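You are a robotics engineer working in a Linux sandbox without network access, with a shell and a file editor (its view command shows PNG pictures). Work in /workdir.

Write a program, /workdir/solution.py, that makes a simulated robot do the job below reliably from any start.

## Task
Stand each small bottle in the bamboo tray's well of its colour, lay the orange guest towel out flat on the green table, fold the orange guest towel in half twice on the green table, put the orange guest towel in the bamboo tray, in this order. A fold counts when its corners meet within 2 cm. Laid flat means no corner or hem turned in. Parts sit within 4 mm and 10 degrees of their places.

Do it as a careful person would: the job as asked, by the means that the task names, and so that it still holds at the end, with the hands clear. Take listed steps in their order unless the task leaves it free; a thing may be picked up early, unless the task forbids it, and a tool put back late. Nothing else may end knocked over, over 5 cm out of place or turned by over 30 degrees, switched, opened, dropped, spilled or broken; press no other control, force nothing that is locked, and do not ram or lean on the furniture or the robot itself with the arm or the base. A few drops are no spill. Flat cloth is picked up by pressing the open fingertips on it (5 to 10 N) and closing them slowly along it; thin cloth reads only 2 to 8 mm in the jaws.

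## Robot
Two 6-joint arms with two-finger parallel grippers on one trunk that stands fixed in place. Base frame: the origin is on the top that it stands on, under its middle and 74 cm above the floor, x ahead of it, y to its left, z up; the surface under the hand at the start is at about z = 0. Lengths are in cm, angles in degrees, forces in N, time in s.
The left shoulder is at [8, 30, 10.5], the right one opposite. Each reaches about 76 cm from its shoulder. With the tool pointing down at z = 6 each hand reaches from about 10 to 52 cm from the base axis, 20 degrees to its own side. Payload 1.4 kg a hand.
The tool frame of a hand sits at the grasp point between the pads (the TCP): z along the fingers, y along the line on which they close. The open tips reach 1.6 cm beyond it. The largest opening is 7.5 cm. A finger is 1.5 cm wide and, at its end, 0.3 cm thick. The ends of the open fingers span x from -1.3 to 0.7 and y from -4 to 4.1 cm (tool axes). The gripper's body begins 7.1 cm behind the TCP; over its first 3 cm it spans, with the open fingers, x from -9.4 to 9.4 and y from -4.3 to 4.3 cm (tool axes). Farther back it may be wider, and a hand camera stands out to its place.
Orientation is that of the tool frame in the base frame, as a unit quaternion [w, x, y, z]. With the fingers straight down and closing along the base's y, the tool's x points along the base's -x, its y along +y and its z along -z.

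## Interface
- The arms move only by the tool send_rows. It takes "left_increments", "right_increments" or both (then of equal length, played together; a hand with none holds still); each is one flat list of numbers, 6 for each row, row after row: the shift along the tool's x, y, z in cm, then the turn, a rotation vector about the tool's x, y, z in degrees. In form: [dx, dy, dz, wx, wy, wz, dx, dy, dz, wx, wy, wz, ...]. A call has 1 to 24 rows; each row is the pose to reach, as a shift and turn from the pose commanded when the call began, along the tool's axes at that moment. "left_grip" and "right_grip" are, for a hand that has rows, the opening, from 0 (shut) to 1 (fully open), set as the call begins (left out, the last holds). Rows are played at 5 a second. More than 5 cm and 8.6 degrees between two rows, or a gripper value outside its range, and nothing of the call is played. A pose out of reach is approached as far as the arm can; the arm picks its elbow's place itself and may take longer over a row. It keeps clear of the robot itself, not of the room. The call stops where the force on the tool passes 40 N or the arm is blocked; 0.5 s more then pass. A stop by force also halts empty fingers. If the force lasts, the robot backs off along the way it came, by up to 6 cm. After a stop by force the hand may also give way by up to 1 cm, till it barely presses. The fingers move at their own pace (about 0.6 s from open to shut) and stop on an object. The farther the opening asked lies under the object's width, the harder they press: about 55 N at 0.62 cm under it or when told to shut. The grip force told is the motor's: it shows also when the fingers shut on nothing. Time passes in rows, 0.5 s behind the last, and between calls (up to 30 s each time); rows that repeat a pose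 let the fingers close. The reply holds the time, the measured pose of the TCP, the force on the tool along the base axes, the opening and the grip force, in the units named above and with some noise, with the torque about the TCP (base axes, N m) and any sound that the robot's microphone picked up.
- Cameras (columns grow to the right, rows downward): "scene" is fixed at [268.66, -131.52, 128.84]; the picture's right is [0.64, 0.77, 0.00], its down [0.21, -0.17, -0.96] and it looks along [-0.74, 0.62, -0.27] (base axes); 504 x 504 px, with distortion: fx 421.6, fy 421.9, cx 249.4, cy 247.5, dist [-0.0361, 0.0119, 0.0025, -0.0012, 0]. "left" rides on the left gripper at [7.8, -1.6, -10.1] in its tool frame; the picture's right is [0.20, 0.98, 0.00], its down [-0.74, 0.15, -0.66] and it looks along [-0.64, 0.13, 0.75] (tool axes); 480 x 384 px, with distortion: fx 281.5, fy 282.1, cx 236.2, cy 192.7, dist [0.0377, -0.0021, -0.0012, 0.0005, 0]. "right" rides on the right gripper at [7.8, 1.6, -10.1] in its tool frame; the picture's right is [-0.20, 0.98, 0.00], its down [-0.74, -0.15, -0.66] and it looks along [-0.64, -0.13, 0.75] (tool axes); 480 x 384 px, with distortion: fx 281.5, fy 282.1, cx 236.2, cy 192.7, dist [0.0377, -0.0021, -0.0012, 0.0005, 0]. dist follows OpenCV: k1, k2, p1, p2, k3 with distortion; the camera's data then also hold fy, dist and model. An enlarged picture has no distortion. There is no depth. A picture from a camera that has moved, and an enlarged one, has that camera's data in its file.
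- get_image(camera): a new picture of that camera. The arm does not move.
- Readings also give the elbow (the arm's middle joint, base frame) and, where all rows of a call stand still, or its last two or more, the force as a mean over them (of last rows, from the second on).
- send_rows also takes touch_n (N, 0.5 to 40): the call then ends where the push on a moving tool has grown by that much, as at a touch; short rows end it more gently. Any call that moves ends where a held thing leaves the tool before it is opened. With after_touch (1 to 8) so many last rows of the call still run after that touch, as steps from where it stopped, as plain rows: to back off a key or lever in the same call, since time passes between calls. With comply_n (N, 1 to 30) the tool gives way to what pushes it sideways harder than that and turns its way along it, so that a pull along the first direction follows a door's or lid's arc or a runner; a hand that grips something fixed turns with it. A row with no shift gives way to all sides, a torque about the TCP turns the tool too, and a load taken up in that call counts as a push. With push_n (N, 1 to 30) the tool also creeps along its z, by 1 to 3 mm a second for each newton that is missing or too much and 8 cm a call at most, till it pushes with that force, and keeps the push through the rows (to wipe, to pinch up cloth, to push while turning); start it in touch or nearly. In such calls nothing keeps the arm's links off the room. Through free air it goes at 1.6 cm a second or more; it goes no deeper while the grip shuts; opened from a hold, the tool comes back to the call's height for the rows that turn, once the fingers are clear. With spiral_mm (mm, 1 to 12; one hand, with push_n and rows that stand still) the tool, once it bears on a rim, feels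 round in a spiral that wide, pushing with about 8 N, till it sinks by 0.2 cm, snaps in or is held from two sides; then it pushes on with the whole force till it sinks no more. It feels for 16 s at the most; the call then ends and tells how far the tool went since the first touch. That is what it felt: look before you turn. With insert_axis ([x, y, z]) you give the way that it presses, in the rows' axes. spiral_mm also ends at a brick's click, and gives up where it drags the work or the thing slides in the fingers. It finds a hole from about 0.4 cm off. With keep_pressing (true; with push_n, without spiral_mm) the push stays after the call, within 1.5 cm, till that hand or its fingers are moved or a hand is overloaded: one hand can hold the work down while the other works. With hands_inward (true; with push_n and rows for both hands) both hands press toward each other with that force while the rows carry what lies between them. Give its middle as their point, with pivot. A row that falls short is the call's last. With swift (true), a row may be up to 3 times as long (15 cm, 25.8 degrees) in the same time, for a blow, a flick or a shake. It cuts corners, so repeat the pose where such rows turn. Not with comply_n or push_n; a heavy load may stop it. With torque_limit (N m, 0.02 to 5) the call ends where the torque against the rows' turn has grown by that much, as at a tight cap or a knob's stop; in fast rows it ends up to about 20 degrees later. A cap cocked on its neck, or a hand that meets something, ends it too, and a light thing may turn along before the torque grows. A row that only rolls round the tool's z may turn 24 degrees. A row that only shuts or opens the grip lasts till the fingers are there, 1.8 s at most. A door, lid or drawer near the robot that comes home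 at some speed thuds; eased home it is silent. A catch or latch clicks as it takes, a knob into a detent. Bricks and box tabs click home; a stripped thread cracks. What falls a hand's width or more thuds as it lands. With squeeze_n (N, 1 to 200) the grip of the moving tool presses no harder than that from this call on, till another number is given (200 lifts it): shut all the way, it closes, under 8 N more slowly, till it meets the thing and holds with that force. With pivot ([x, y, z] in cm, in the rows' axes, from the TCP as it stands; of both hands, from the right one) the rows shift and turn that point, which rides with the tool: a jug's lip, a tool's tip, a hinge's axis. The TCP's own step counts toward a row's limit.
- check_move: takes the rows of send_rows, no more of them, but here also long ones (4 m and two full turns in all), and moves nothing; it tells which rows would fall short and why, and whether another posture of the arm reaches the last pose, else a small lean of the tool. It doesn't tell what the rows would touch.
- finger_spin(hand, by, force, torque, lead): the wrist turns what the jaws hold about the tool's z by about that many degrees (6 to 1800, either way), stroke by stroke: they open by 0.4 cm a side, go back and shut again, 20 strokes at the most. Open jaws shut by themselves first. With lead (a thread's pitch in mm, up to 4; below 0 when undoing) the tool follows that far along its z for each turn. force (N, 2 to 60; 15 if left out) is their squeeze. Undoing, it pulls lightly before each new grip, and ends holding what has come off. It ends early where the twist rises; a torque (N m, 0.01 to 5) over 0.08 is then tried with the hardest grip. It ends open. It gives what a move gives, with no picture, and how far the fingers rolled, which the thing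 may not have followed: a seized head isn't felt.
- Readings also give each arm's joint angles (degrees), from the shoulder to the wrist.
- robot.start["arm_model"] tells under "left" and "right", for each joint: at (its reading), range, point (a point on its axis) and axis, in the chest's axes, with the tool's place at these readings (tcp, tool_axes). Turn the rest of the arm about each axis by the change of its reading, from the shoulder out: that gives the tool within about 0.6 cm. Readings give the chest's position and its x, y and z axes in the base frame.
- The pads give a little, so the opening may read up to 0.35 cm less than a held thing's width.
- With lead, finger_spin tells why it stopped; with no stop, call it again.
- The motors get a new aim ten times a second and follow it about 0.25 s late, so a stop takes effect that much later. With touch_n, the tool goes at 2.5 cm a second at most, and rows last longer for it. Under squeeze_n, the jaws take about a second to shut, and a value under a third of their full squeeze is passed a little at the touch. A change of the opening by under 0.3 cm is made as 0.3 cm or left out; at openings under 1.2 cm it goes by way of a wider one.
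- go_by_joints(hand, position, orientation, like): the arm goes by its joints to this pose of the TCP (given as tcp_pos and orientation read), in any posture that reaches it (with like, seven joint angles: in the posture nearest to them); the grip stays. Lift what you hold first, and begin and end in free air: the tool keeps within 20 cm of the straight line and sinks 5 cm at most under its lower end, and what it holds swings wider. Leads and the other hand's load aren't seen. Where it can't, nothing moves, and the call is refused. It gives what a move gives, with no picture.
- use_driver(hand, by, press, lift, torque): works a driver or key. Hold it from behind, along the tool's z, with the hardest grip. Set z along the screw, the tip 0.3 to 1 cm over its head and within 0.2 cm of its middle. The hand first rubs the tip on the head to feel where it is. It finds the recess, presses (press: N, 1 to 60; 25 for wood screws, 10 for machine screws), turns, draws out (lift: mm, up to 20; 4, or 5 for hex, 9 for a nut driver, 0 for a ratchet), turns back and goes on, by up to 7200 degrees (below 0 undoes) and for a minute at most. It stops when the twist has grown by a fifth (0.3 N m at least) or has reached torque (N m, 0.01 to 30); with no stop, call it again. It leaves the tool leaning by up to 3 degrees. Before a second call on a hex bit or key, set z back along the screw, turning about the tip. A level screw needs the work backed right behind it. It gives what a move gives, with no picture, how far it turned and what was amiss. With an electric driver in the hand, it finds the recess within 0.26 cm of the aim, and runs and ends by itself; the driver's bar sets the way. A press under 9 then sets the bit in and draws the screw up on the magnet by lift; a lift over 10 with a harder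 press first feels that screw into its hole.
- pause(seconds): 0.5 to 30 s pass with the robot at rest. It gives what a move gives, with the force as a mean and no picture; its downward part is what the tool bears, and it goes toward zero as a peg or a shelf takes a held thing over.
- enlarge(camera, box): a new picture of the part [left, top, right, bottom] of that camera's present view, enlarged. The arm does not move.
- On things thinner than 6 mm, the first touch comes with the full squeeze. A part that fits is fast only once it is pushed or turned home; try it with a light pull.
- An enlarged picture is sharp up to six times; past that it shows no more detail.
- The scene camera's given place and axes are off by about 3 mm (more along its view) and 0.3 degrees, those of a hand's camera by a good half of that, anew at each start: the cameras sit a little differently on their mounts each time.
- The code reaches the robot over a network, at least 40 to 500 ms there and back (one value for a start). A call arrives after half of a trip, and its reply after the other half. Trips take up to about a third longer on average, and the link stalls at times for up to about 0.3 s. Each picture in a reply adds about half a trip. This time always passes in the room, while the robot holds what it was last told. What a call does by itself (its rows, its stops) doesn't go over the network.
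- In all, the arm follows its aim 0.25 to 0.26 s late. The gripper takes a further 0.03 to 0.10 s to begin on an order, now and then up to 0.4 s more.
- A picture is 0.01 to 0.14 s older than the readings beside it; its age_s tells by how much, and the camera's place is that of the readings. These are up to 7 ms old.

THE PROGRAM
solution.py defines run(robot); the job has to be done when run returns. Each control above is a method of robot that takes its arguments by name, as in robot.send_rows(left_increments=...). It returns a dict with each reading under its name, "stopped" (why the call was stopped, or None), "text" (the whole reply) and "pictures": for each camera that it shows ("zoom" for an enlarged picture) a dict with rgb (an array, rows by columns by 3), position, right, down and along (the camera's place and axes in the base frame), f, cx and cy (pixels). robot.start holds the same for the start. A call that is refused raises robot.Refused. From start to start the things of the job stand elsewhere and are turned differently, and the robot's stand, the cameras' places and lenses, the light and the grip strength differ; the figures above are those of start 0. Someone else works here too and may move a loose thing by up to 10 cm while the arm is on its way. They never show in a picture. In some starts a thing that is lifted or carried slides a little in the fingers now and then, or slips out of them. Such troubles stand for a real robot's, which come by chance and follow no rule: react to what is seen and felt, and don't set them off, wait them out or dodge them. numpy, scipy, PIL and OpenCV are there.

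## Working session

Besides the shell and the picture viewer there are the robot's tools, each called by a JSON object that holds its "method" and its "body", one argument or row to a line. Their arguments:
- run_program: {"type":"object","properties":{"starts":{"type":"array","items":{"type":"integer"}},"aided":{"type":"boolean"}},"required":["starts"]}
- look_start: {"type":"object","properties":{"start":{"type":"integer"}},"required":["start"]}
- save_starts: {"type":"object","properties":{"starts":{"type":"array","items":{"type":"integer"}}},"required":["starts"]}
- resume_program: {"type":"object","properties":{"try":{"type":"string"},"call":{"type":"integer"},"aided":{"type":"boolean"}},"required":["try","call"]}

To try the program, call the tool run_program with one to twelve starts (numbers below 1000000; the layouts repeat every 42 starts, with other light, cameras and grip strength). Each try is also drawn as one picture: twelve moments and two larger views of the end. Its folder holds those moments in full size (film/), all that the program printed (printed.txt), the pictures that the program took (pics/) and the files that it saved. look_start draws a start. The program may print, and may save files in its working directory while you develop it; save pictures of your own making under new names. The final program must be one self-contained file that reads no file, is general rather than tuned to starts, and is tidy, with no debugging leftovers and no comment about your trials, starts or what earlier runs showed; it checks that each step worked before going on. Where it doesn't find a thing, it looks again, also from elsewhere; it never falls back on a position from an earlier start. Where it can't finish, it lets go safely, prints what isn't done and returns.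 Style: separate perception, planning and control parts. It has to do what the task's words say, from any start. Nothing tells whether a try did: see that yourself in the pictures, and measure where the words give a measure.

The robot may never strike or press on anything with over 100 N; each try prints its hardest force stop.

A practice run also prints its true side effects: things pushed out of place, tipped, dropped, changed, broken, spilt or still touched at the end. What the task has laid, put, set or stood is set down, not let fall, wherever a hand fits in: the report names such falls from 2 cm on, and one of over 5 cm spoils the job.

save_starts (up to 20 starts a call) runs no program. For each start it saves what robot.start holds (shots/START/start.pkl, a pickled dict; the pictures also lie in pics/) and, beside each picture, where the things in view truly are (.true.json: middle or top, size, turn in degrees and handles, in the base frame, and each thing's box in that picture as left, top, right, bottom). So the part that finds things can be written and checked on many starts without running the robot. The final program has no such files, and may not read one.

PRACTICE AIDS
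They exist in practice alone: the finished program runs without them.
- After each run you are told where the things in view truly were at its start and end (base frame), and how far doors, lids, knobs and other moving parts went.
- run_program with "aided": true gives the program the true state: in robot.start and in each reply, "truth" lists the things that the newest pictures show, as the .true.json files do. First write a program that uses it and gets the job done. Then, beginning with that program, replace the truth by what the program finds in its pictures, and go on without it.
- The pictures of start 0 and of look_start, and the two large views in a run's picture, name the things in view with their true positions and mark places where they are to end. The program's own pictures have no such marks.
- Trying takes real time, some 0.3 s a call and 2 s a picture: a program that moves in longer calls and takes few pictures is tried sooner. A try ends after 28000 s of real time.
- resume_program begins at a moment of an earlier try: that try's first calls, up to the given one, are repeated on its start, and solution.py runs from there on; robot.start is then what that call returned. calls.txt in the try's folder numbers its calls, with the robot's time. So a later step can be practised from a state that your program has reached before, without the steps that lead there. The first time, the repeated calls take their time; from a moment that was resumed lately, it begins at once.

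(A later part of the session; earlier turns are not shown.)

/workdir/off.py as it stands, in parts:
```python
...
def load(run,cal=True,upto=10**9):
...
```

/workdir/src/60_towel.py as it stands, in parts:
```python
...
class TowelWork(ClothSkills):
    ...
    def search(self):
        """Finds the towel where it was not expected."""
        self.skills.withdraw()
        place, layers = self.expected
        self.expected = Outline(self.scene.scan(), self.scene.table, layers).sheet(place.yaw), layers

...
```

View /tmp/m.png

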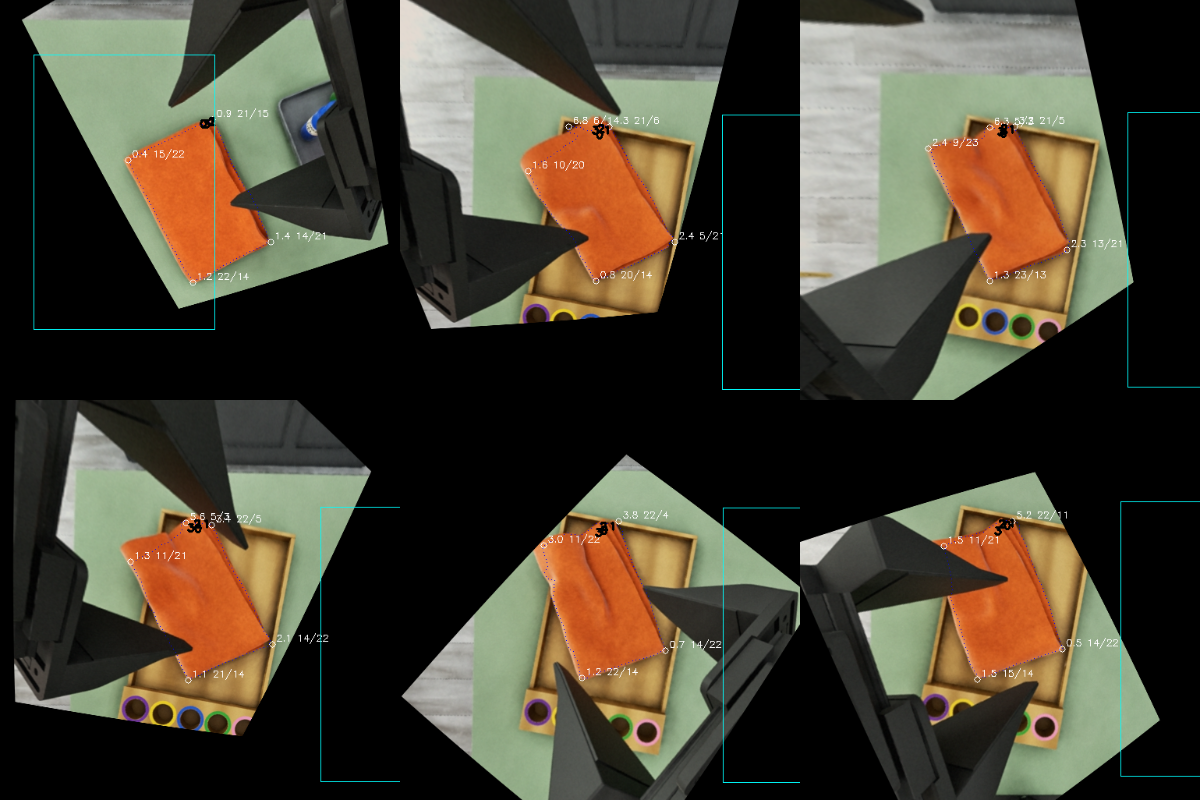

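```bash
cd /workdir; cat > t92.py <<'E'
import re,glob,json,pickle,numpy as np,sys
for f in sorted(glob.glob('runs/0[5-7]*/printed.txt')):
    t=open(f).read().splitlines();prev=None
    for l in t:
        m=re.search(r'n(\d+) t\d+ S(\d)>(\d).* at \[\s*(\S+)\s+(\S+)\s*\] (\S+) off.* d (\S+)',l)
        if m:
            x,y,yaw=float(m[4]),float(m[5]),float(m[6])
            if m[2]=='3' and prev and np.hypot(x-prev[0],y-prev[1])>10:
                st=pickle.load(open(f.replace('printed.txt','state.pkl'),'rb'));a=st['along'];W=np.mean(list(st['wells'].values()),0)[:2];bed=W+16.7*a;ty=np.degrees(np.arctan2(a[1],a[0]))
                print(f[5:-12],'from',prev,'tray',bed.round(),round(ty),'S',m[3],'err',round(yaw-ty),(np.array([x,y])-bed).round(),'d',m[7],re.findall(r'w (\S+)',l))
            prev=(x,y,yaw,m[7])
E
python3 t92.py
```

```text
054_start47 from (34.0, -7.0, 27.0, '2.1') tray [35. 35.] 7 S 4 err -7 [ 0. -0.] d 1.9 ['0.86']
054_start48 from (37.0, -6.0, 31.0, '2.5') tray [40. 32.] -10 S 4 err 1 [0. 0.] d 3.1 ['0.84']
054_start51 from (38.0, -6.0, 25.0, '2.4') tray [34. 35.] -4 S 4 err 7 [1. 1.] d 2.1 ['0.93']
054_start52 from (33.0, -16.0, 16.0, '3.4') tray [38. 24.] -8 S 4 err 4 [1. 1.] d 2.7 ['0.85']
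054_start54 from (35.0, -1.0, 29.0, '3.0') tray [33. 36.] -4 S 4 err 7 [1. 0.] d 3.5 ['0.92']
054_start55 from (35.0, -15.0, 23.0, '2.9') tray [41. 24.] -18 S 4 err -1 [1. 0.] d 3.3 ['0.94']
054_start57 from (33.0, -10.0, 27.0, '1.8') tray [37. 33.] -18 S 4 err -3 [1. 1.] d 1.9 ['0.88']
054_start60 from (35.0, -9.0, 24.0, '2.5') tray [38. 33.] 13 S 4 err -2 [1. 1.] d 2.2 ['0.83']
054_start61 from (38.0, -5.0, 26.0, '2.2') tray [33. 31.] 5 S 4 err -3 [-0.  1.] d 2.0 ['0.86']
054_start63 from (35.0, -9.0, 21.0, '2.5') tray [46. 30.] 6 S 4 err -5 [1. 1.] d 2.5 ['0.87']
054_start70 from (34.0, -14.0, 20.0, '2.1') tray [37. 25.] 2 S 4 err -1 [1. 0.] d 1.7 ['0.87']
055_start47 from (33.0, -6.0, 28.0, '1.6') tray [35. 35.] 7 S 4 err -2 [0. 1.] d 2.2 ['1.09']
055_start48 from (37.0, -9.0, 26.0, '1.7') tray [40. 32.] -10 S 4 err -9 [-1.  0.] d 1.5 ['0.81']
055_start51 from (35.0, -8.0, 25.0, '2.2') tray [34. 35.] -4 S 4 err 2 [1. 0.] d 3.2 ['0.93']
055_start52 from (33.0, -15.0, 24.0, '2.1') tray [38. 24.] -8 S 4 err -1 [1. 1.] d 1.8 ['1.0']
055_start54 from (35.0, -10.0, 24.0, '2.9') tray [33. 36.] -4 S 4 err 4 [0. 0.] d 2.7 ['1.08']
055_start55 from (34.0, -7.0, 21.0, '28.8') tray [41. 24.] -18 S 0 err -4 [ 0. -1.] d 26.7 ['0.45']
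055_start57 from (37.0, -6.0, 29.0, '1.8') tray [37. 33.] -18 S 4 err -6 [-0.  1.] d 1.8 ['0.88']
055_start60 from (34.0, -9.0, 24.0, '2.5') tray [38. 33.] 13 S 4 err -9 [-0.  1.] d 2.4 ['0.86']
055_start61 from (34.0, -11.0, 25.0, '1.7') tray [33. 31.] 5 S 4 err 1 [1. 1.] d 2.2 ['1.02']
055_start63 from (34.0, -7.0, 28.0, '2.0') tray [46. 30.] 6 S 4 err 3 [ 2. -0.] d 3.1 ['0.99']
055_start70 from (35.0, -13.0, 21.0, '2.5') tray [37. 25.] 2 S 4 err 1 [2. 0.] d 3.7 ['0.9']
057_start51 from (35.0, -8.0, 24.0, '1.9') tray [34. 35.] -4 S 4 err 2 [-0.  1.] d 1.9 []
063_start51 from (35.0, -8.0, 25.0, '2.2') tray [34. 35.] -4 S 4 err -2 [-0.  1.] d 2.1 []
064_start47 from (38.0, -6.0, 31.0, '2.2') tray [35. 35.] 7 S 4 err 2 [1. 1.] d 1.7 []
064_start51 from (35.0, -11.0, 20.0, '1.9') tray [34. 35.] -4 S 4 err 0 [1. 1.] d 4.7 []
064_start54 from (38.0, -5.0, 31.0, '1.8') tray [33. 36.] -4 S 4 err 6 [1. 1.] d 4.4 []
064_start57 from (33.0, -9.0, 27.0, '2.5') tray [37. 33.] -18 S 4 err 9 [2. 1.] d 3.0 []
064_start60 from (35.0, -8.0, 25.0, '2.8') tray [38. 33.] 13 S 4 err -7 [-0.  1.] d 2.7 []
064_start61 from (38.0, -6.0, 29.0, '2.3') tray [33. 31.] 5 S 4 err -1 [1. 1.] d 3.1 []
064_start63 from (35.0, -9.0, 21.0, '2.2') tray [46. 30.] 6 S 4 err -4 [2. 1.] d 2.4 []
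065_start65 from (38.0, -6.0, 25.0, '1.6') tray [37. 32.] -6 S 4 err -10 [1. 1.] d 1.7 ['0.81']
065_start66 from (34.0, -16.0, 20.0, '2.4') tray [35. 24.] -11 S 4 err -10 [0. 0.] d 2.5 ['0.87']
065_start67 from (37.0, -5.0, 27.0, '2.5') tray [38. 32.] -17 S 4 err 3 [2. 0.] d 1.9 ['0.79']
065_start72 from (35.0, -4.0, 33.0, '2.2') tray [40. 33.] 0 S 4 err 1 [2. 1.] d 1.9 ['0.83']
065_start75 from (34.0, -17.0, 17.0, '2.0') tray [35. 22.] -7 S 4 err -5 [ 0. -0.] d 2.8 ['0.76']
065_start76 from (36.0, -1.0, 35.0, '1.8') tray [35. 39.] 0 S 4 err -7 [-0.  1.] d 1.7 ['0.81']
065_start77 from (35.0, -4.0, 34.0, '1.9') tray [39. 39.] 6 S 4 err -7 [ 1. -0.] d 2.0 ['0.83']
065_start78 from (34.0, -18.0, 21.0, '2.3') tray [41. 23.] -10 S 4 err -5 [1. 0.] d 2.3 ['0.84']
065_start82 from (36.0, -9.0, 21.0, '1.5') tray [41. 37.] 13 S 4 err -3 [ 0. -0.] d 1.7 ['0.86']
065_start83 from (35.0, 0.0, 32.0, '2.5') tray [32. 51.] 18 S 4 err -3 [1. 1.] d 2.9 ['0.86']
072_start47 from (33.0, -7.0, 28.0, '1.6') tray [35. 35.] 7 S 4 err -10 [ 0. -0.] d 1.6 ['0.86']
072_start48 from (33.0, -12.0, 27.0, '1.5') tray [40. 32.] -10 S 3 err 41 [2. 2.] d 1.8 ['0.73']
072_start51 from (36.0, -8.0, 26.0, '3.4') tray [34. 35.] -4 S 4 err 4 [1. 1.] d 3.1 ['0.87']
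072_start52 from (34.0, -14.0, 21.0, '2.0') tray [38. 24.] -8 S 4 err -4 [1. 0.] d 2.0 ['0.78']
072_start54 from (37.0, -8.0, 26.0, '1.7') tray [33. 36.] -4 S 4 err -8 [0. 0.] d 1.5 ['0.84']
072_start55 from (33.0, -18.0, 18.0, '2.5') tray [41. 24.] -18 S 4 err -3 [0. 0.] d 2.2 ['0.87']
072_start57 from (34.0, -10.0, 27.0, '1.6') tray [37. 33.] -18 S 4 err -4 [-0.  1.] d 1.5 ['0.84']
072_start60 from (36.0, -10.0, 23.0, '1.6') tray [38. 33.] 13 S 4 err -1 [1. 0.] d 1.4 ['0.76']
072_start61 from (38.0, -8.0, 26.0, '1.5') tray [33. 31.] 5 S 4 err 0 [1. 1.] d 1.5 ['0.76']
072_start63 from (37.0, -8.0, 27.0, '2.3') tray [46. 30.] 6 S 4 err -8 [1. 1.] d 2.1 ['0.75']
072_start70 from (34.0, -14.0, 22.0, '1.9') tray [37. 25.] 2 S 4 err 3 [ 1. -1.] d 2.3 ['0.62']
```

```bash
cd /workdir && python3 t64.py runs/072_start* 2>&1 | cut -c1-200
```

```text
== 072_start47
  n176 1>2 R [-0.5 -0.3] L [ 0.5 -0.9] B [-1.0 27.0] z [ 0.6  2.8  1.7  1.5] 2.8
  n202 2>2 R [-0.4 -0.7] L [ 0.5 -1.0] B [-0.9 27.3] z [ 0.3  1.6  1.5  1.4] 2.2
  n250 2>3 TR [-0.2 -0.9] TL [ 0.0 -1.6] BL [-0.3 -0.2] z [ 0.3  0.8  1.3  2.0] 3.7 delta 2.3 d 1.6
  n287 3>4 TR [-0.5 -0.7] TL [-0.1 -1.1] BL [-0.4  0.5] z [ 0.9  1.4  1.9  2.7] 4.2 delta 2.3 d 1.6
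  n315 4>4 TR [-0.6 -0.7] TL [-0.2 -1.0] BL [-0.0  0.2] z [ 0.9  1.4  1.9  2.6] 4.4 delta 1.9 d 1.2
== 072_start48
  n172 1>2 R [-0.1 -1.4] L [ 0.2 -1.6] B [-0.8 27.4] z [ 0.3  0.6  1.8  1.1] 2.2
  n197 2>2 R [-0.1 -1.4] L [ 0.2 -1.6] B [-0.8 27.4] z [ 0.3  0.6  1.7  1.1] 1.9
  n237 2>3 TR [-0.2 -1.3] TL [-0.1 -1.4] BL [ 0.4  0.5] z [ 0.3  0.6  1.4  2.1] 3.9 delta 3.2 d 1.9
  n264 3>3 TR [-0.4 -1.4] TL [-0.3 -1.4] BL [-0.2 -0.4] z [ 0.3  0.6  1.4  2.0] 3.8 delta 2.4 d 1.5
  n305 3>3 TR [ 0.1 -1.4] TL [ 0.7 -0.8] BL [ 1.0  0.1] z [ 0.9  2.4  2.9  3.1] 4.3 delta 2.3 d 1.8
  n341 3>3 TR [ 0.1 -1.6] TL [ 0.7 -0.5] BL [ 0.4  0.3] z [ 0.9  2.4  2.5  2.9] 6.0 delta 2.3 d 1.8
  n377 3>3 TR [-0.0 -1.6] TL [ 0.7 -0.2] BL [ 0.6  0.9] z [ 0.9  2.3  2.4  2.7] 5.6 delta 2.7 d 2.6
  n413 3>3 TR [ 0.2 -1.6] TL [ 0.7 -0.1] BL [-0.0  0.9] z [ 0.9  2.2  2.4  2.8] 6.3 delta 2.5 d 2.4
  n449 3>3 TR [ 0.0 -0.9] TL [ 0.4  0.7] BL [-0.4  1.7] z [ 0.9  2.1  2.3  2.8] 6.5 delta 1.9 d 2.6
  n488 3>3 TR [ 0.0 -0.9] TL [ 0.4  0.7] BL [-0.4  1.4] z [ 0.9  1.4  2.1  2.7] 6.3 delta 1.6 d 2.4
== 072_start51
  n153 1>2 R [-0.4 -1.2] L [ 0.3 -1.6] B [-1.0 27.3] z [ 0.3  1.1  1.4  1.4] 2.0
  n184 2>2 R [-0.4 -1.1] L [-1.4 -4.6] B [-0.9 26.6] z [ 0.3  1.1  1.1  1.4] 3.2
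  n209 2>2 R [-0.3 -0.6] L [-2.0 -2.2] B [-0.6 26.7] z [ 0.3  1.1  0.9  1.4] 2.9
  n237 2>2 R [-0.3 -0.6] L [-2.1 -2.5] B [-0.8 27.0] z [ 0.3  1.1  0.9  1.4] 2.6
  n275 2>3 TR [-0.2  0.0] TL [-2.0  2.4] BL [ 0.0  1.6] z [ 0.3  1.2  2.7  3.6] 4.0 delta -0.9 d 3.1
  n300 3>3 TR [-0.3  0.1] TL [-2.3  2.6] BL [-0.5  1.4] z [ 0.3  1.2  3.2  4.0] 4.6 delta -1.2 d 3.4
  n326 3>3 TR [-0.2  0.1] TL [-2.2  2.5] BL [-0.2  1.2] z [ 0.3  1.2  3.0  3.5] 4.4 delta -1.4 d 3.4
  n363 3>4 TR [-0.3  0.0] TL [-2.1  2.3] BL [ 0.1  1.2] z [ 0.9  1.8  2.9  2.8] 4.8 delta -1.1 d 3.1
== 072_start52
  n161 1>2 R [ 0.2 -1.2] L [ 1.2 -1.4] B [-1.6 27.2] z [ 0.3  1.0  2.0  1.4] 2.3
  n186 2>2 R [ 0.2 -1.3] L [ 1.2 -1.5] B [-1.7 27.2] z [ 0.3  1.0  1.9  1.3] 3.7
  n206 2>2 R [ 0.2 -1.3] L [ 1.2 -1.5] B [-1.7 27.2] z [ 0.3  1.0  1.9  1.3] 3.7
  n243 2>3 TR [ 0.2 -1.3] TL [-0.1 -2.1] BL [-1.2  0.3] z [ 0.3  0.7  1.2  2.2] 5.7 delta 3.7 d 2.6
  n269 3>3 TR [ 0.2 -1.2] TL [-0.0 -2.0] BL [-1.1 -0.6] z [ 0.3  0.7  1.1  2.3] 4.0 delta 2.7 d 2.0
  n307 3>4 TR [ 0.2 -1.2] TL [ 0.1 -1.8] BL [-1.3 -0.4] z [ 0.9  1.3  1.8  2.9] 5.4 delta 2.6 d 2.0
  n332 4>4 TR [ 0.0 -1.1] TL [ 0.1 -1.7] BL [-0.9 -0.6] z [ 0.9  1.3  1.8  2.8] 4.1 delta 2.2 d 1.7
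== 072_start54
  n179 1>2 R [-0.2 -1.4] L [ 0.7 -2.2] B [-1.0 27.5] z [ 0.3  0.8  1.4  1.2] 2.2
  n204 2>2 R [-0.3 -1.4] L [ 0.2 -1.2] B [-0.7 26.9] z [ 0.3  0.9  1.6  1.2] 2.1
  n229 2>2 R [-0.3 -1.3] L [ 0.5 -1.3] B [-1.0 27.4] z [ 0.3  0.9  1.3  1.1] 2.2
  n266 2>3 TR [-0.4 -1.2] TL [ 0.1 -1.6] BL [-0.3  0.5] z [ 0.3  0.6  1.1  2.1] 3.6 delta 3.3 d 2.1
  n293 3>3 TR [-0.3 -1.2] TL [ 0.1 -1.7] BL [-0.7 -0.7] z [ 0.3  0.6  1.1  2.1] 3.6 delta 2.2 d 1.7
  n331 3>4 TR [-0.5 -1.2] TL [ 0.1 -1.5] BL [-0.3 -0.3] z [ 0.9  1.2  1.7  2.6] 4.2 delta 2.5 d 1.5
== 072_start55
  n184 1>2 R [-0.2 -0.7] L [ 0.5 -1.2] B [-0.8 27.4] z [ 0.3  1.0  1.8  1.5] 2.2
  n209 2>2 R [-0.3 -0.8] L [ 0.7 -1.2] B [-1.2 27.5] z [ 0.3  1.0  1.7  1.4] 2.1
  n250 2>3 TR [-0.3 -0.9] TL [-0.7 -2.3] BL [-1.2 -0.5] z [ 0.3  0.8  0.8  2.1] 3.9 delta 2.6 d 2.4
  n275 3>3 TR [-0.3 -0.9] TL [-0.6 -2.3] BL [-0.6 -0.4] z [ 0.3  0.7  0.8  1.9] 3.8 delta 2.7 d 2.4
  n303 3>3 TR [-0.3 -0.9] TL [-0.7 -2.4] BL [-0.6 -0.4] z [ 0.3  0.7  0.8  1.9] 3.8 delta 2.8 d 2.5
  n341 3>4 TR [-0.4 -0.9] TL [-0.7 -2.1] BL [-0.4 -0.3] z [ 0.9  1.3  1.5  2.5] 4.5 delta 2.7 d 2.2
  n366 4>4 TR [-0.5 -0.9] TL [-0.8 -2.1] BL [-0.4 -0.6] z [ 0.9  1.2  1.4  2.4] 4.5 delta 2.4 d 2.3
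== 072_start57
  n164 1>2 R [-0.1 -1.0] L [ 0.4 -1.4] B [-1.0 27.3] z [ 0.3  1.2  1.9  1.3] 2.0
  n189 2>2 R [-0.1 -1.1] L [ 0.4 -1.1] B [-1.1 27.3] z [ 0.3  1.2  1.4  1.2] 2.1
  n227 2>3 TR [-0.1 -1.0] TL [ 0.0 -1.5] BL [ 0.0  0.7] z [ 0.3  0.7  1.2  2.1] 3.4 delta 3.1 d 2.1
  n252 3>3 TR [-0.2 -1.0] TL [-0.1 -1.6] BL [-0.2 -0.4] z [ 0.3  0.7  1.2  2.2] 3.1 delta 2.3 d 1.6
  n289 3>4 TR [-0.2 -0.7] TL [-0.0 -1.3] BL [-0.1  0.2] z [ 0.9  1.4  1.8  2.7] 4.1 delta 2.2 d 1.5
== 072_start60
  n162 1>2 R [-0.6 -1.4] L [ 0.5 -1.7] B [-1.0 27.4] z [ 0.3  1.0  1.6  1.4] 2.3
  n187 2>2 R [-0.6 -1.4] L [ 0.2 -1.7] B [-0.8 27.5] z [ 0.3  1.0  1.5  1.3] 2.1
  n225 2>3 TR [-0.5 -1.2] TL [-0.3 -1.5] BL [ 0.1  0.5] z [ 0.3  0.7  1.4  2.0] 4.0 delta 3.2 d 2.1
  n255 3>3 TR [-0.5 -1.2] TL [-0.2 -1.5] BL [-0.3 -0.5] z [ 0.3  0.7  1.4  2.0] 3.5 delta 2.2 d 1.6
  n292 3>4 TR [-0.4 -1.1] TL [ 0.1 -1.4] BL [ 0.1 -0.0] z [ 0.9  1.3  2.0  2.6] 4.2 delta 2.5 d 1.4
== 072_start61
  n186 1>2 R [-0.3 -0.5] L [ 0.4 -1.2] B [-0.6 27.4] z [ 0.3  2.0  1.4  1.2] 2.2
  n211 2>2 R [-0.4 -0.5] L [ 0.3 -1.1] B [-0.9 27.4] z [ 0.3  2.0  1.4  1.2] 2.1
  n250 2>3 TR [ 0.1 -0.7] TL [ 0.0 -1.6] BL [-0.6  0.9] z [ 0.3  0.9  1.4  2.1] 3.5 delta 3.2 d 2.5
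  n275 3>3 TR [-0.0 -0.7] TL [ 0.2 -1.4] BL [-0.2  0.3] z [ 0.3  0.9  1.4  2.1] 3.1 delta 2.4 d 1.8
  n302 3>3 TR [-0.0 -0.8] TL [ 0.1 -1.5] BL [-0.6 -0.5] z [ 0.3  0.9  1.4  2.0] 3.1 delta 1.7 d 1.5
  n338 3>4 TR [ 0.2 -0.7] TL [ 0.6 -1.4] BL [ 0.3  0.1] z [ 0.9  1.5  2.0  2.7] 3.9 delta 2.2 d 1.5
== 072_start63
  n177 1>2 R [ 0.0 -1.2] L [ 1.2 -1.6] B [-1.1 27.4] z [ 0.3  0.9  1.5  1.1] 2.3
  n202 2>2 R [ 0.0 -1.3] L [ 1.0 -1.5] B [-1.4 27.4] z [ 0.3  0.9  1.3  1.1] 2.2
  n243 2>3 TR [ 0.0 -1.3] TL [-0.6 -2.2] BL [-1.4 -0.7] z [ 0.3  0.7  1.0  2.1] 3.7 delta 2.7 d 2.3
  n280 3>4 TR [-0.2 -1.1] TL [-0.3 -1.8] BL [-1.7 -0.3] z [ 0.9  1.3  1.8  2.7] 4.3 delta 2.7 d 2.1
  n305 4>4 TR [-0.2 -1.1] TL [-0.3 -1.7] BL [-1.5 -1.1] z [ 0.9  1.3  1.8  2.6] 4.0 delta 1.7 d 1.9
== 072_start70
  n197 1>2 R [ 0.3 -1.4] L [ 0.7 -2.8] B [-0.6 27.7] z [ 0.3  0.8  2.3  0.3] 2.7
  n227 2>2 R [ 0.4 -1.3] L [ 1.2 -1.9] B [-1.0 26.9] z [ 0.3  0.9  2.2  0.3] 2.4
  n252 2>2 R [ 0.3 -1.3] L [ 0.2 -1.6] B [-0.3 27.4] z [ 0.3  0.9  2.3  0.3] 2.6
  n292 2>3 TR [ 0.3 -1.1] TL [-0.4 -2.0] BL [ 0.2  0.8] z [ 0.3  0.9  0.9  2.2] 3.3 delta 3.9 d 2.8
  n320 3>3 TR [ 0.3 -1.2] TL [-0.3 -1.9] BL [-0.6  0.2] z [ 0.3  0.8  0.9  2.3] 2.9 delta 3.3 d 2.1
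  n350 3>3 TR [ 0.3 -1.2] TL [-0.3 -1.9] BL [-1.0 -0.3] z [ 0.3  0.8  0.9  2.3] 3.3 delta 2.8 d 1.9
  n388 3>4 TR [ 0.2 -0.8] TL [ 0.1 -1.4] BL [-0.3  0.8] z [ 0.9  1.4  1.8  2.9] 3.5 delta 3.1 d 2.3
  n413 4>4 TR [ 0.3 -0.8] TL [ 0.1 -1.5] BL [ 0.0  0.3] z [ 0.9  1.4  1.8  2.8] 3.7 delta 2.6 d 1.8
  n438 4>4 TR [ 0.3 -0.8] TL [-0.0 -1.4] BL [ 0.3  0.5] z [ 0.9  1.4  1.7  2.9] 3.6 delta 2.7 d 1.9
== 072_start74
```

```bash
cd /workdir && cat src/40_control.py src/45_skills.py src/30_planning.py
```

```text
# ======================================================================================
# Control: paths played as rows, touching, gripping
# ======================================================================================

ROW_TURN, ROWS_PER_CALL = 7.2, 24
FAST, SLOW = 4.0, 1.5


class Motion:
    """Drives the arms in true poses, through their calibrated models."""

    def __init__(self, robot):
        self.robot = robot
        self.readings = robot.start
        self.arms = {hand: Arm(hand, robot.start) for hand in HANDS}

    def joints(self, hand):
        return self.arms[hand].read_joints(*tool_reading(self.readings, hand))

    def pose(self, hand):
        return self.arms[hand].pose(self.joints(hand))

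    def width(self, hand):
        return self.readings[hand + "_width"]

    def force(self, hand):
        return np.array(self.readings.get(hand + "_mean force") or self.readings[hand + "_wrist_force"])

    def play(self, rows, grips=None, **options):
        """Plays up to 24 rows of joints a hand, from where the hands are; False if it was stopped."""
        for hand, joints in rows.items():
            origin, frame = tool_reading(self.readings, hand)
            places, axes = self.arms[hand].read_pose(joints)
            steps = np.hstack([(places - origin) @ frame, to_rotvec(frame.T @ axes)])
            options[hand + "_increments"] = steps.ravel().tolist()
        for hand, opening in (grips or {}).items():
            options[hand + "_grip"] = float(np.clip(opening / FULL_OPENING, 0, 1))
        try:
            self.readings = self.robot.send_rows(**options)
        except self.robot.Refused as refusal:
            raise Setback(f"a move was refused: {refusal}") from None
        return not self.readings["stopped"]

    def follow(self, paths, pace=FAST, grips=None, **options):
        """Follows finely sampled joint paths together, at `pace` cm a row at most."""
        paths = {hand: resampled(path, 6 * len(path)) for hand, path in paths.items()}
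        efforts = []
        for hand, path in paths.items():
            places, axes = self.arms[hand].read_pose(path)
            turns = norm(to_rotvec(np.swapaxes(axes[:-1], -1, -2) @ axes[1:]))
            efforts.append(np.maximum(norm(np.diff(places, axis=0)) / pace, turns / ROW_TURN))
        progress = np.concatenate([[0], np.cumsum(np.max(efforts, axis=0) + 1e-9)])
        reached = 0.0
        while reached < progress[-1]:
            last = self.call_end(paths, progress, reached)
            count = int(np.ceil(last - reached)) + 2
            speeds = np.minimum(np.minimum(np.arange(1, count + 1), np.arange(count, 0, -1)), 3)
            marks = reached + np.cumsum([0, *speeds]) / speeds.sum() * (last - reached)
            rows = {}
            for hand, path in paths.items():
                joints = np.column_stack([np.interp(marks, progress, joint) for joint in path.T])
                rows[hand] = (joints + np.linspace(1, 0, count + 1)[:, None] ** 2 * (self.joints(hand) - joints[0]))[1:]
            if not self.play(rows, grips, **options):
                return False
            if any(norm(self.pose(hand)[0] - self.arms[hand].pose(joints[-1])[0]) > 3.5 for hand, joints in rows.items()):
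                got = marks[1 + sum(joint_distance(joints, self.joints(hand)) for hand, joints in rows.items()).argmin()]
                if not reached + 1 < got < last:
                    return False
                last = got
            reached = last
        return True

    def call_end(self, paths, progress, reached):
        """How far along the paths one call may go. The robot keeps each arm clear of where the other stood as it began."""
        end, then = progress[-1], np.searchsorted(progress, reached)
        if len(paths) == 2:
            first, second = (self.arms[hand].all_spheres(path[then:], self.width(hand)) for hand, path in paths.items())
            gaps = np.minimum(sphere_gap(first, second[0]), sphere_gap(first[0], second))
            tight = (gaps < np.minimum(1.5, sphere_gap(first, second) - 0.7)) & (progress[then:] > reached + 0.5)
            end = min(progress[then:][tight], default=end)
        calls = 1 + int((end - reached) / (ROWS_PER_CALL - 2))
        return end if calls == 1 else reached + (end - reached) / calls

    def line(self, hand, waypoints):
        """The joint path straight through (place, axes) waypoints; axes of None are kept."""
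        place, axes = self.pose(hand)
        share = np.linspace(0, 1, 25)[1:, None]
        places, frames = [place[None]], [axes[None]]
        for goal, goal_axes in waypoints:
            goal_axes = axes if goal_axes is None else goal_axes
            places.append(place + share * (goal - place))
            frames.append(axes @ from_rotvec(share * to_rotvec(axes.T @ goal_axes)))
            place, axes = goal, goal_axes
        return self.arms[hand].reach(np.concatenate(places), np.concatenate(frames))

    def glide(self, waypoints, pace=FAST, grips=None, **options):
        return self.follow({hand: self.line(hand, way) for hand, way in waypoints.items()}, pace, grips, **options)

    def shift(self, shifts, pace=SLOW, grips=None, **options):
        return self.glide({hand: [(self.pose(hand)[0] + by, None)] for hand, by in shifts.items()},
                          pace, grips, **options)

    def hold_still(self, hands, rows=3, grips=None, **options):
        return self.play({hand: np.tile(self.joints(hand), (rows, 1)) for hand in hands}, grips, **options)

    def set_jaws(self, grips, rows=3, **options):
        return self.hold_still(grips, rows, grips, **options)

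    def settle(self, hand, place, axes, within=0.07):
        """Creeps up on a pose until the readings agree with it or something resists; gives the miss."""
        for _ in range(4):
            if norm(self.pose(hand)[0] - place) < within or norm(self.force(hand)) > 7:
                break
            self.glide({hand: [(place, axes)]}, SLOW)
        return norm(self.pose(hand)[0] - place)


class Skills(Motion):
    """Moves that need a plan: travelling, looking, reaching down."""

    def __init__(self, robot):
        super().__init__(robot)
        self.cameras = {hand: Camera(self.arms[hand], robot.start["pictures"][hand]) for hand in HANDS}
        self.random = np.random.default_rng(0)

    def body(self, hand):
        return self.arms[hand].all_spheres(self.joints(hand), self.width(hand))

    def gap(self, hand, joints):
        """How far an arm in these postures stays from the other one."""
        return sphere_gap(self.arms[hand].all_spheres(joints), self.body(OTHER[hand])).min()

    def clearance(self, hand, floor=TRAVEL_FLOOR, **more):
        neighbour = self.body(OTHER[hand])
        return lambda joints: self.arms[hand].clearance(joints, neighbour=neighbour, floor=floor, **more)

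    def rise(self, hand, height=HOVER):
        place = self.pose(hand)[0]
        if place[2] < height - 1:
            self.glide({hand: [(at_height(place, height), None)]})

    def travel(self, hand, goal, opening=None):
        """Takes an empty hand over everything on the table to a posture."""
        self.rise(hand)
        path = plan_travel(self.joints(hand), goal, self.clearance(hand), self.random)
        moved = self.follow({hand: path}, grips=None if opening is None else {hand: opening})
        if not moved or joint_distance(self.joints(hand), goal) > 15:
            raise Setback(f"the {hand} arm was stopped on its way")

    def park(self, hand):
        """Draws an arm back to its own side."""
        try:
            self.travel(hand, parked(hand), FULL_OPENING)
        except Setback:
            self.unfold(hand)
            self.travel(hand, parked(hand), FULL_OPENING)

    def withdraw(self):
        """Parks both arms: first one that can rise freely, and of two such the one that is nearer to its own side."""
        def urgency(hand):
            place = self.pose(hand)[0]
            return min(self.gap(hand, self.line(hand, [(at_height(place, max(place[2], HOVER)), None)])[-12:]), 2), SIDE[hand] * place[1]

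        for hand in sorted(HANDS, key=urgency, reverse=True):
            self.park(hand)

    def unfold(self, hand):
        """Frees an arm that has come too close to the robot: up, and away from its shoulder."""
        arm, joints = self.arms[hand], self.joints(hand)
        tries = joints + self.random.normal(size=(300, 6)) * 12
        tries = tries[(arm.joint_margin(tries) > 2) & (arm.pose(tries)[0][:, 2] > self.pose(hand)[0][2])]
        gaps = self.clearance(hand, 0.0)(np.linspace(joints, tries, 5)[1:]).sum(axis=0)
        if len(tries):
            self.follow({hand: np.linspace(joints, tries[gaps.argmax()], 12)}, SLOW)

    def snap(self, hand):
        return View(self.cameras[hand], self.robot.get_image(camera=hand)["pictures"][hand])

    def view_from(self, hand, joints):
        self.travel(hand, joints, FULL_OPENING)
        self.hold_still([hand], 1)
        return self.snap(hand)

    def viewpoints(self, hand, targets, distances, steepness):
        """Postures to look from, with what each shows of the targets and how finely."""
        arm = self.arms[hand]
        joints = view_candidates(arm, targets, distances, steepness, self.clearance(hand), self.random)
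        shown = visibility(self.cameras[hand], joints, targets, hiding=self.body(OTHER[hand]))
        return joints, shown, sharpness(arm, joints, targets)

# ======================================================================================
# Planning: where to look from and how to get there
# ======================================================================================

TRAVEL_FLOOR, TRAVEL_GAP, HOVER = 9.0, 2.0, 13.0
PARKED = np.array([0.0, -5.0, 95.0, 80.0, 0.0, 0.0])
LOADED_SHOULDER = -25.0
JOINT_COST = np.array([1.5, 1.5, 1.2, 1.0, 1.0, 0.7])


def nearest_hand(place):
    return "left" if place[1] > 0 else "right"


def parked(hand):
    return PARKED + [25 * SIDE[hand], 0, 0, 0, 0, 0]


def joint_distance(first, second):
    return norm((first - second) * JOINT_COST)


def plan_travel(start, goal, clearance, random):
    """A joint path that keeps clear; near its ends the gap may be as small as it is there."""
    ends = np.array([start, goal])
    end_gaps = clearance(ends)

    def is_clear(joints):
        needed = np.minimum((end_gaps - 0.3 + 0.03 * joint_distance(joints[:, None], ends)).min(axis=1), TRAVEL_GAP)
        return clearance(joints) >= needed

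    share = random.uniform(size=(400, 2, 1))
    nodes = start + share[:, 0] * (goal - start)
    nodes[:, 1:4] += share[:, 1] * (PARKED - nodes)[:, 1:4]
    nodes = np.clip(nodes + random.normal(size=(400, 6)) * np.linspace(2, 40, 400)[:, None], JOINT_LOW + 3, JOINT_HIGH - 3)
    nodes = np.vstack([ends, nodes[is_clear(nodes)][::2]])
    costs = joint_distance(nodes[:, None], nodes) + 5
    for _ in range(1500):
        previous = dijkstra(costs, indices=1, return_predecessors=True)[1]
        if previous[0] < 0:
            break
        route = [0]
        while route[-1] != 1:
            route.append(previous[route[-1]])
        legs = [np.linspace(nodes[a], nodes[b], 3 + int(costs[a, b] / 4)) for a, b in zip(route, route[1:])]
        blocked = [(a, b) for a, b, leg in zip(route, route[1:], legs) if not is_clear(leg).all()]
        if not blocked:
            return np.vstack(legs)
        for a, b in blocked:
            costs[a, b] = costs[b, a] = np.inf
    raise Setback("no clear way for the arm")


def view_candidates(arm, targets, distances, steepness, clearance, random, count=30000):
    """Postures that aim the camera at the targets from above, at least `steepness` degrees steep."""
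    targets = np.atleast_2d(targets)
    low, high = random.uniform(size=(2, count, 1)) ** 2 * 0.5
    aims = targets.mean(axis=0) + (low + high) * (targets[random.integers(len(targets), size=count)] - targets.mean(axis=0))
    slants = np.degrees(np.arccos(random.uniform(np.sin(np.radians(steepness)), 1, count)))
    sight = turn(2, random.uniform(0, 360, count)) @ turn(1, 180 - slants) @ turn(2, random.uniform(0, 360, count))
    places = aims - sight[..., 2] * random.uniform(*distances, (count, 1))
    cameras = sight @ turn(1, random.uniform(-25, 25, count)) @ turn(0, random.uniform(-26, 12, count))
    axes = cameras @ arm.camera_axes.T
    joints = arm.solve(places - axes @ arm.camera_place, axes)
    joints = joints[(arm.joint_margin(joints) > 5) & (joints[:, 1] > LOADED_SHOULDER)][:2500]
    return joints[clearance(joints) > TRAVEL_GAP][:900]


def visibility(camera, joints, targets, opening=FULL_OPENING, hiding=None):
    """For each posture and target: is it inside the picture, with no finger or sphere before it?"""
    arm = camera.arm
    places, axes = arm.camera(joints)
    pixels = camera.project((places[:, None], axes), targets)
    shown = ((pixels > 14) & (pixels < [PICTURE_SIZE[0] - 14, 285])).all(axis=-1)
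    spheres = arm.spheres(joints, opening)[2][:, :10]
    if hiding is not None:
        spheres = np.concatenate([spheres, np.broadcast_to(hiding, (len(joints),) + hiding.shape)], axis=1)
    rays, centres = targets - places[:, None], spheres[..., :3] - places[:, None]
    along = unit(rays) @ np.swapaxes(centres, 1, 2)
    hidden = (norm(centres)[:, None] ** 2 - along ** 2 < (spheres[:, None, :, 3] + 0.25) ** 2) & (along > 0)
    return shown & ~(hidden & (along < norm(rays)[..., None])).any(axis=-1)


def sharpness(arm, joints, targets):
    """For each posture and target, how finely the table shows there; 1 is straight down from 30 cm."""
    rays = arm.camera(joints)[0][:, None] - targets
    return 30 * rays[..., 2] / norm(rays) ** 2


def diverse(joints, count, start):
    """Postures that differ from each other as much as possible, in a short order."""
    chosen = [int(joint_distance(joints, start).argmin())]
    while len(chosen) < min(count, len(joints)):
        chosen.append(int(norm((joints[:, None] - joints[chosen]) / joints.std(axis=0)).min(axis=1).argmax()))
    tour = [chosen.pop(0)]
    while chosen:
        tour.append(chosen.pop(int(joint_distance(joints[chosen], joints[tour[-1]]).argmin())))
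    return joints[tour]
```

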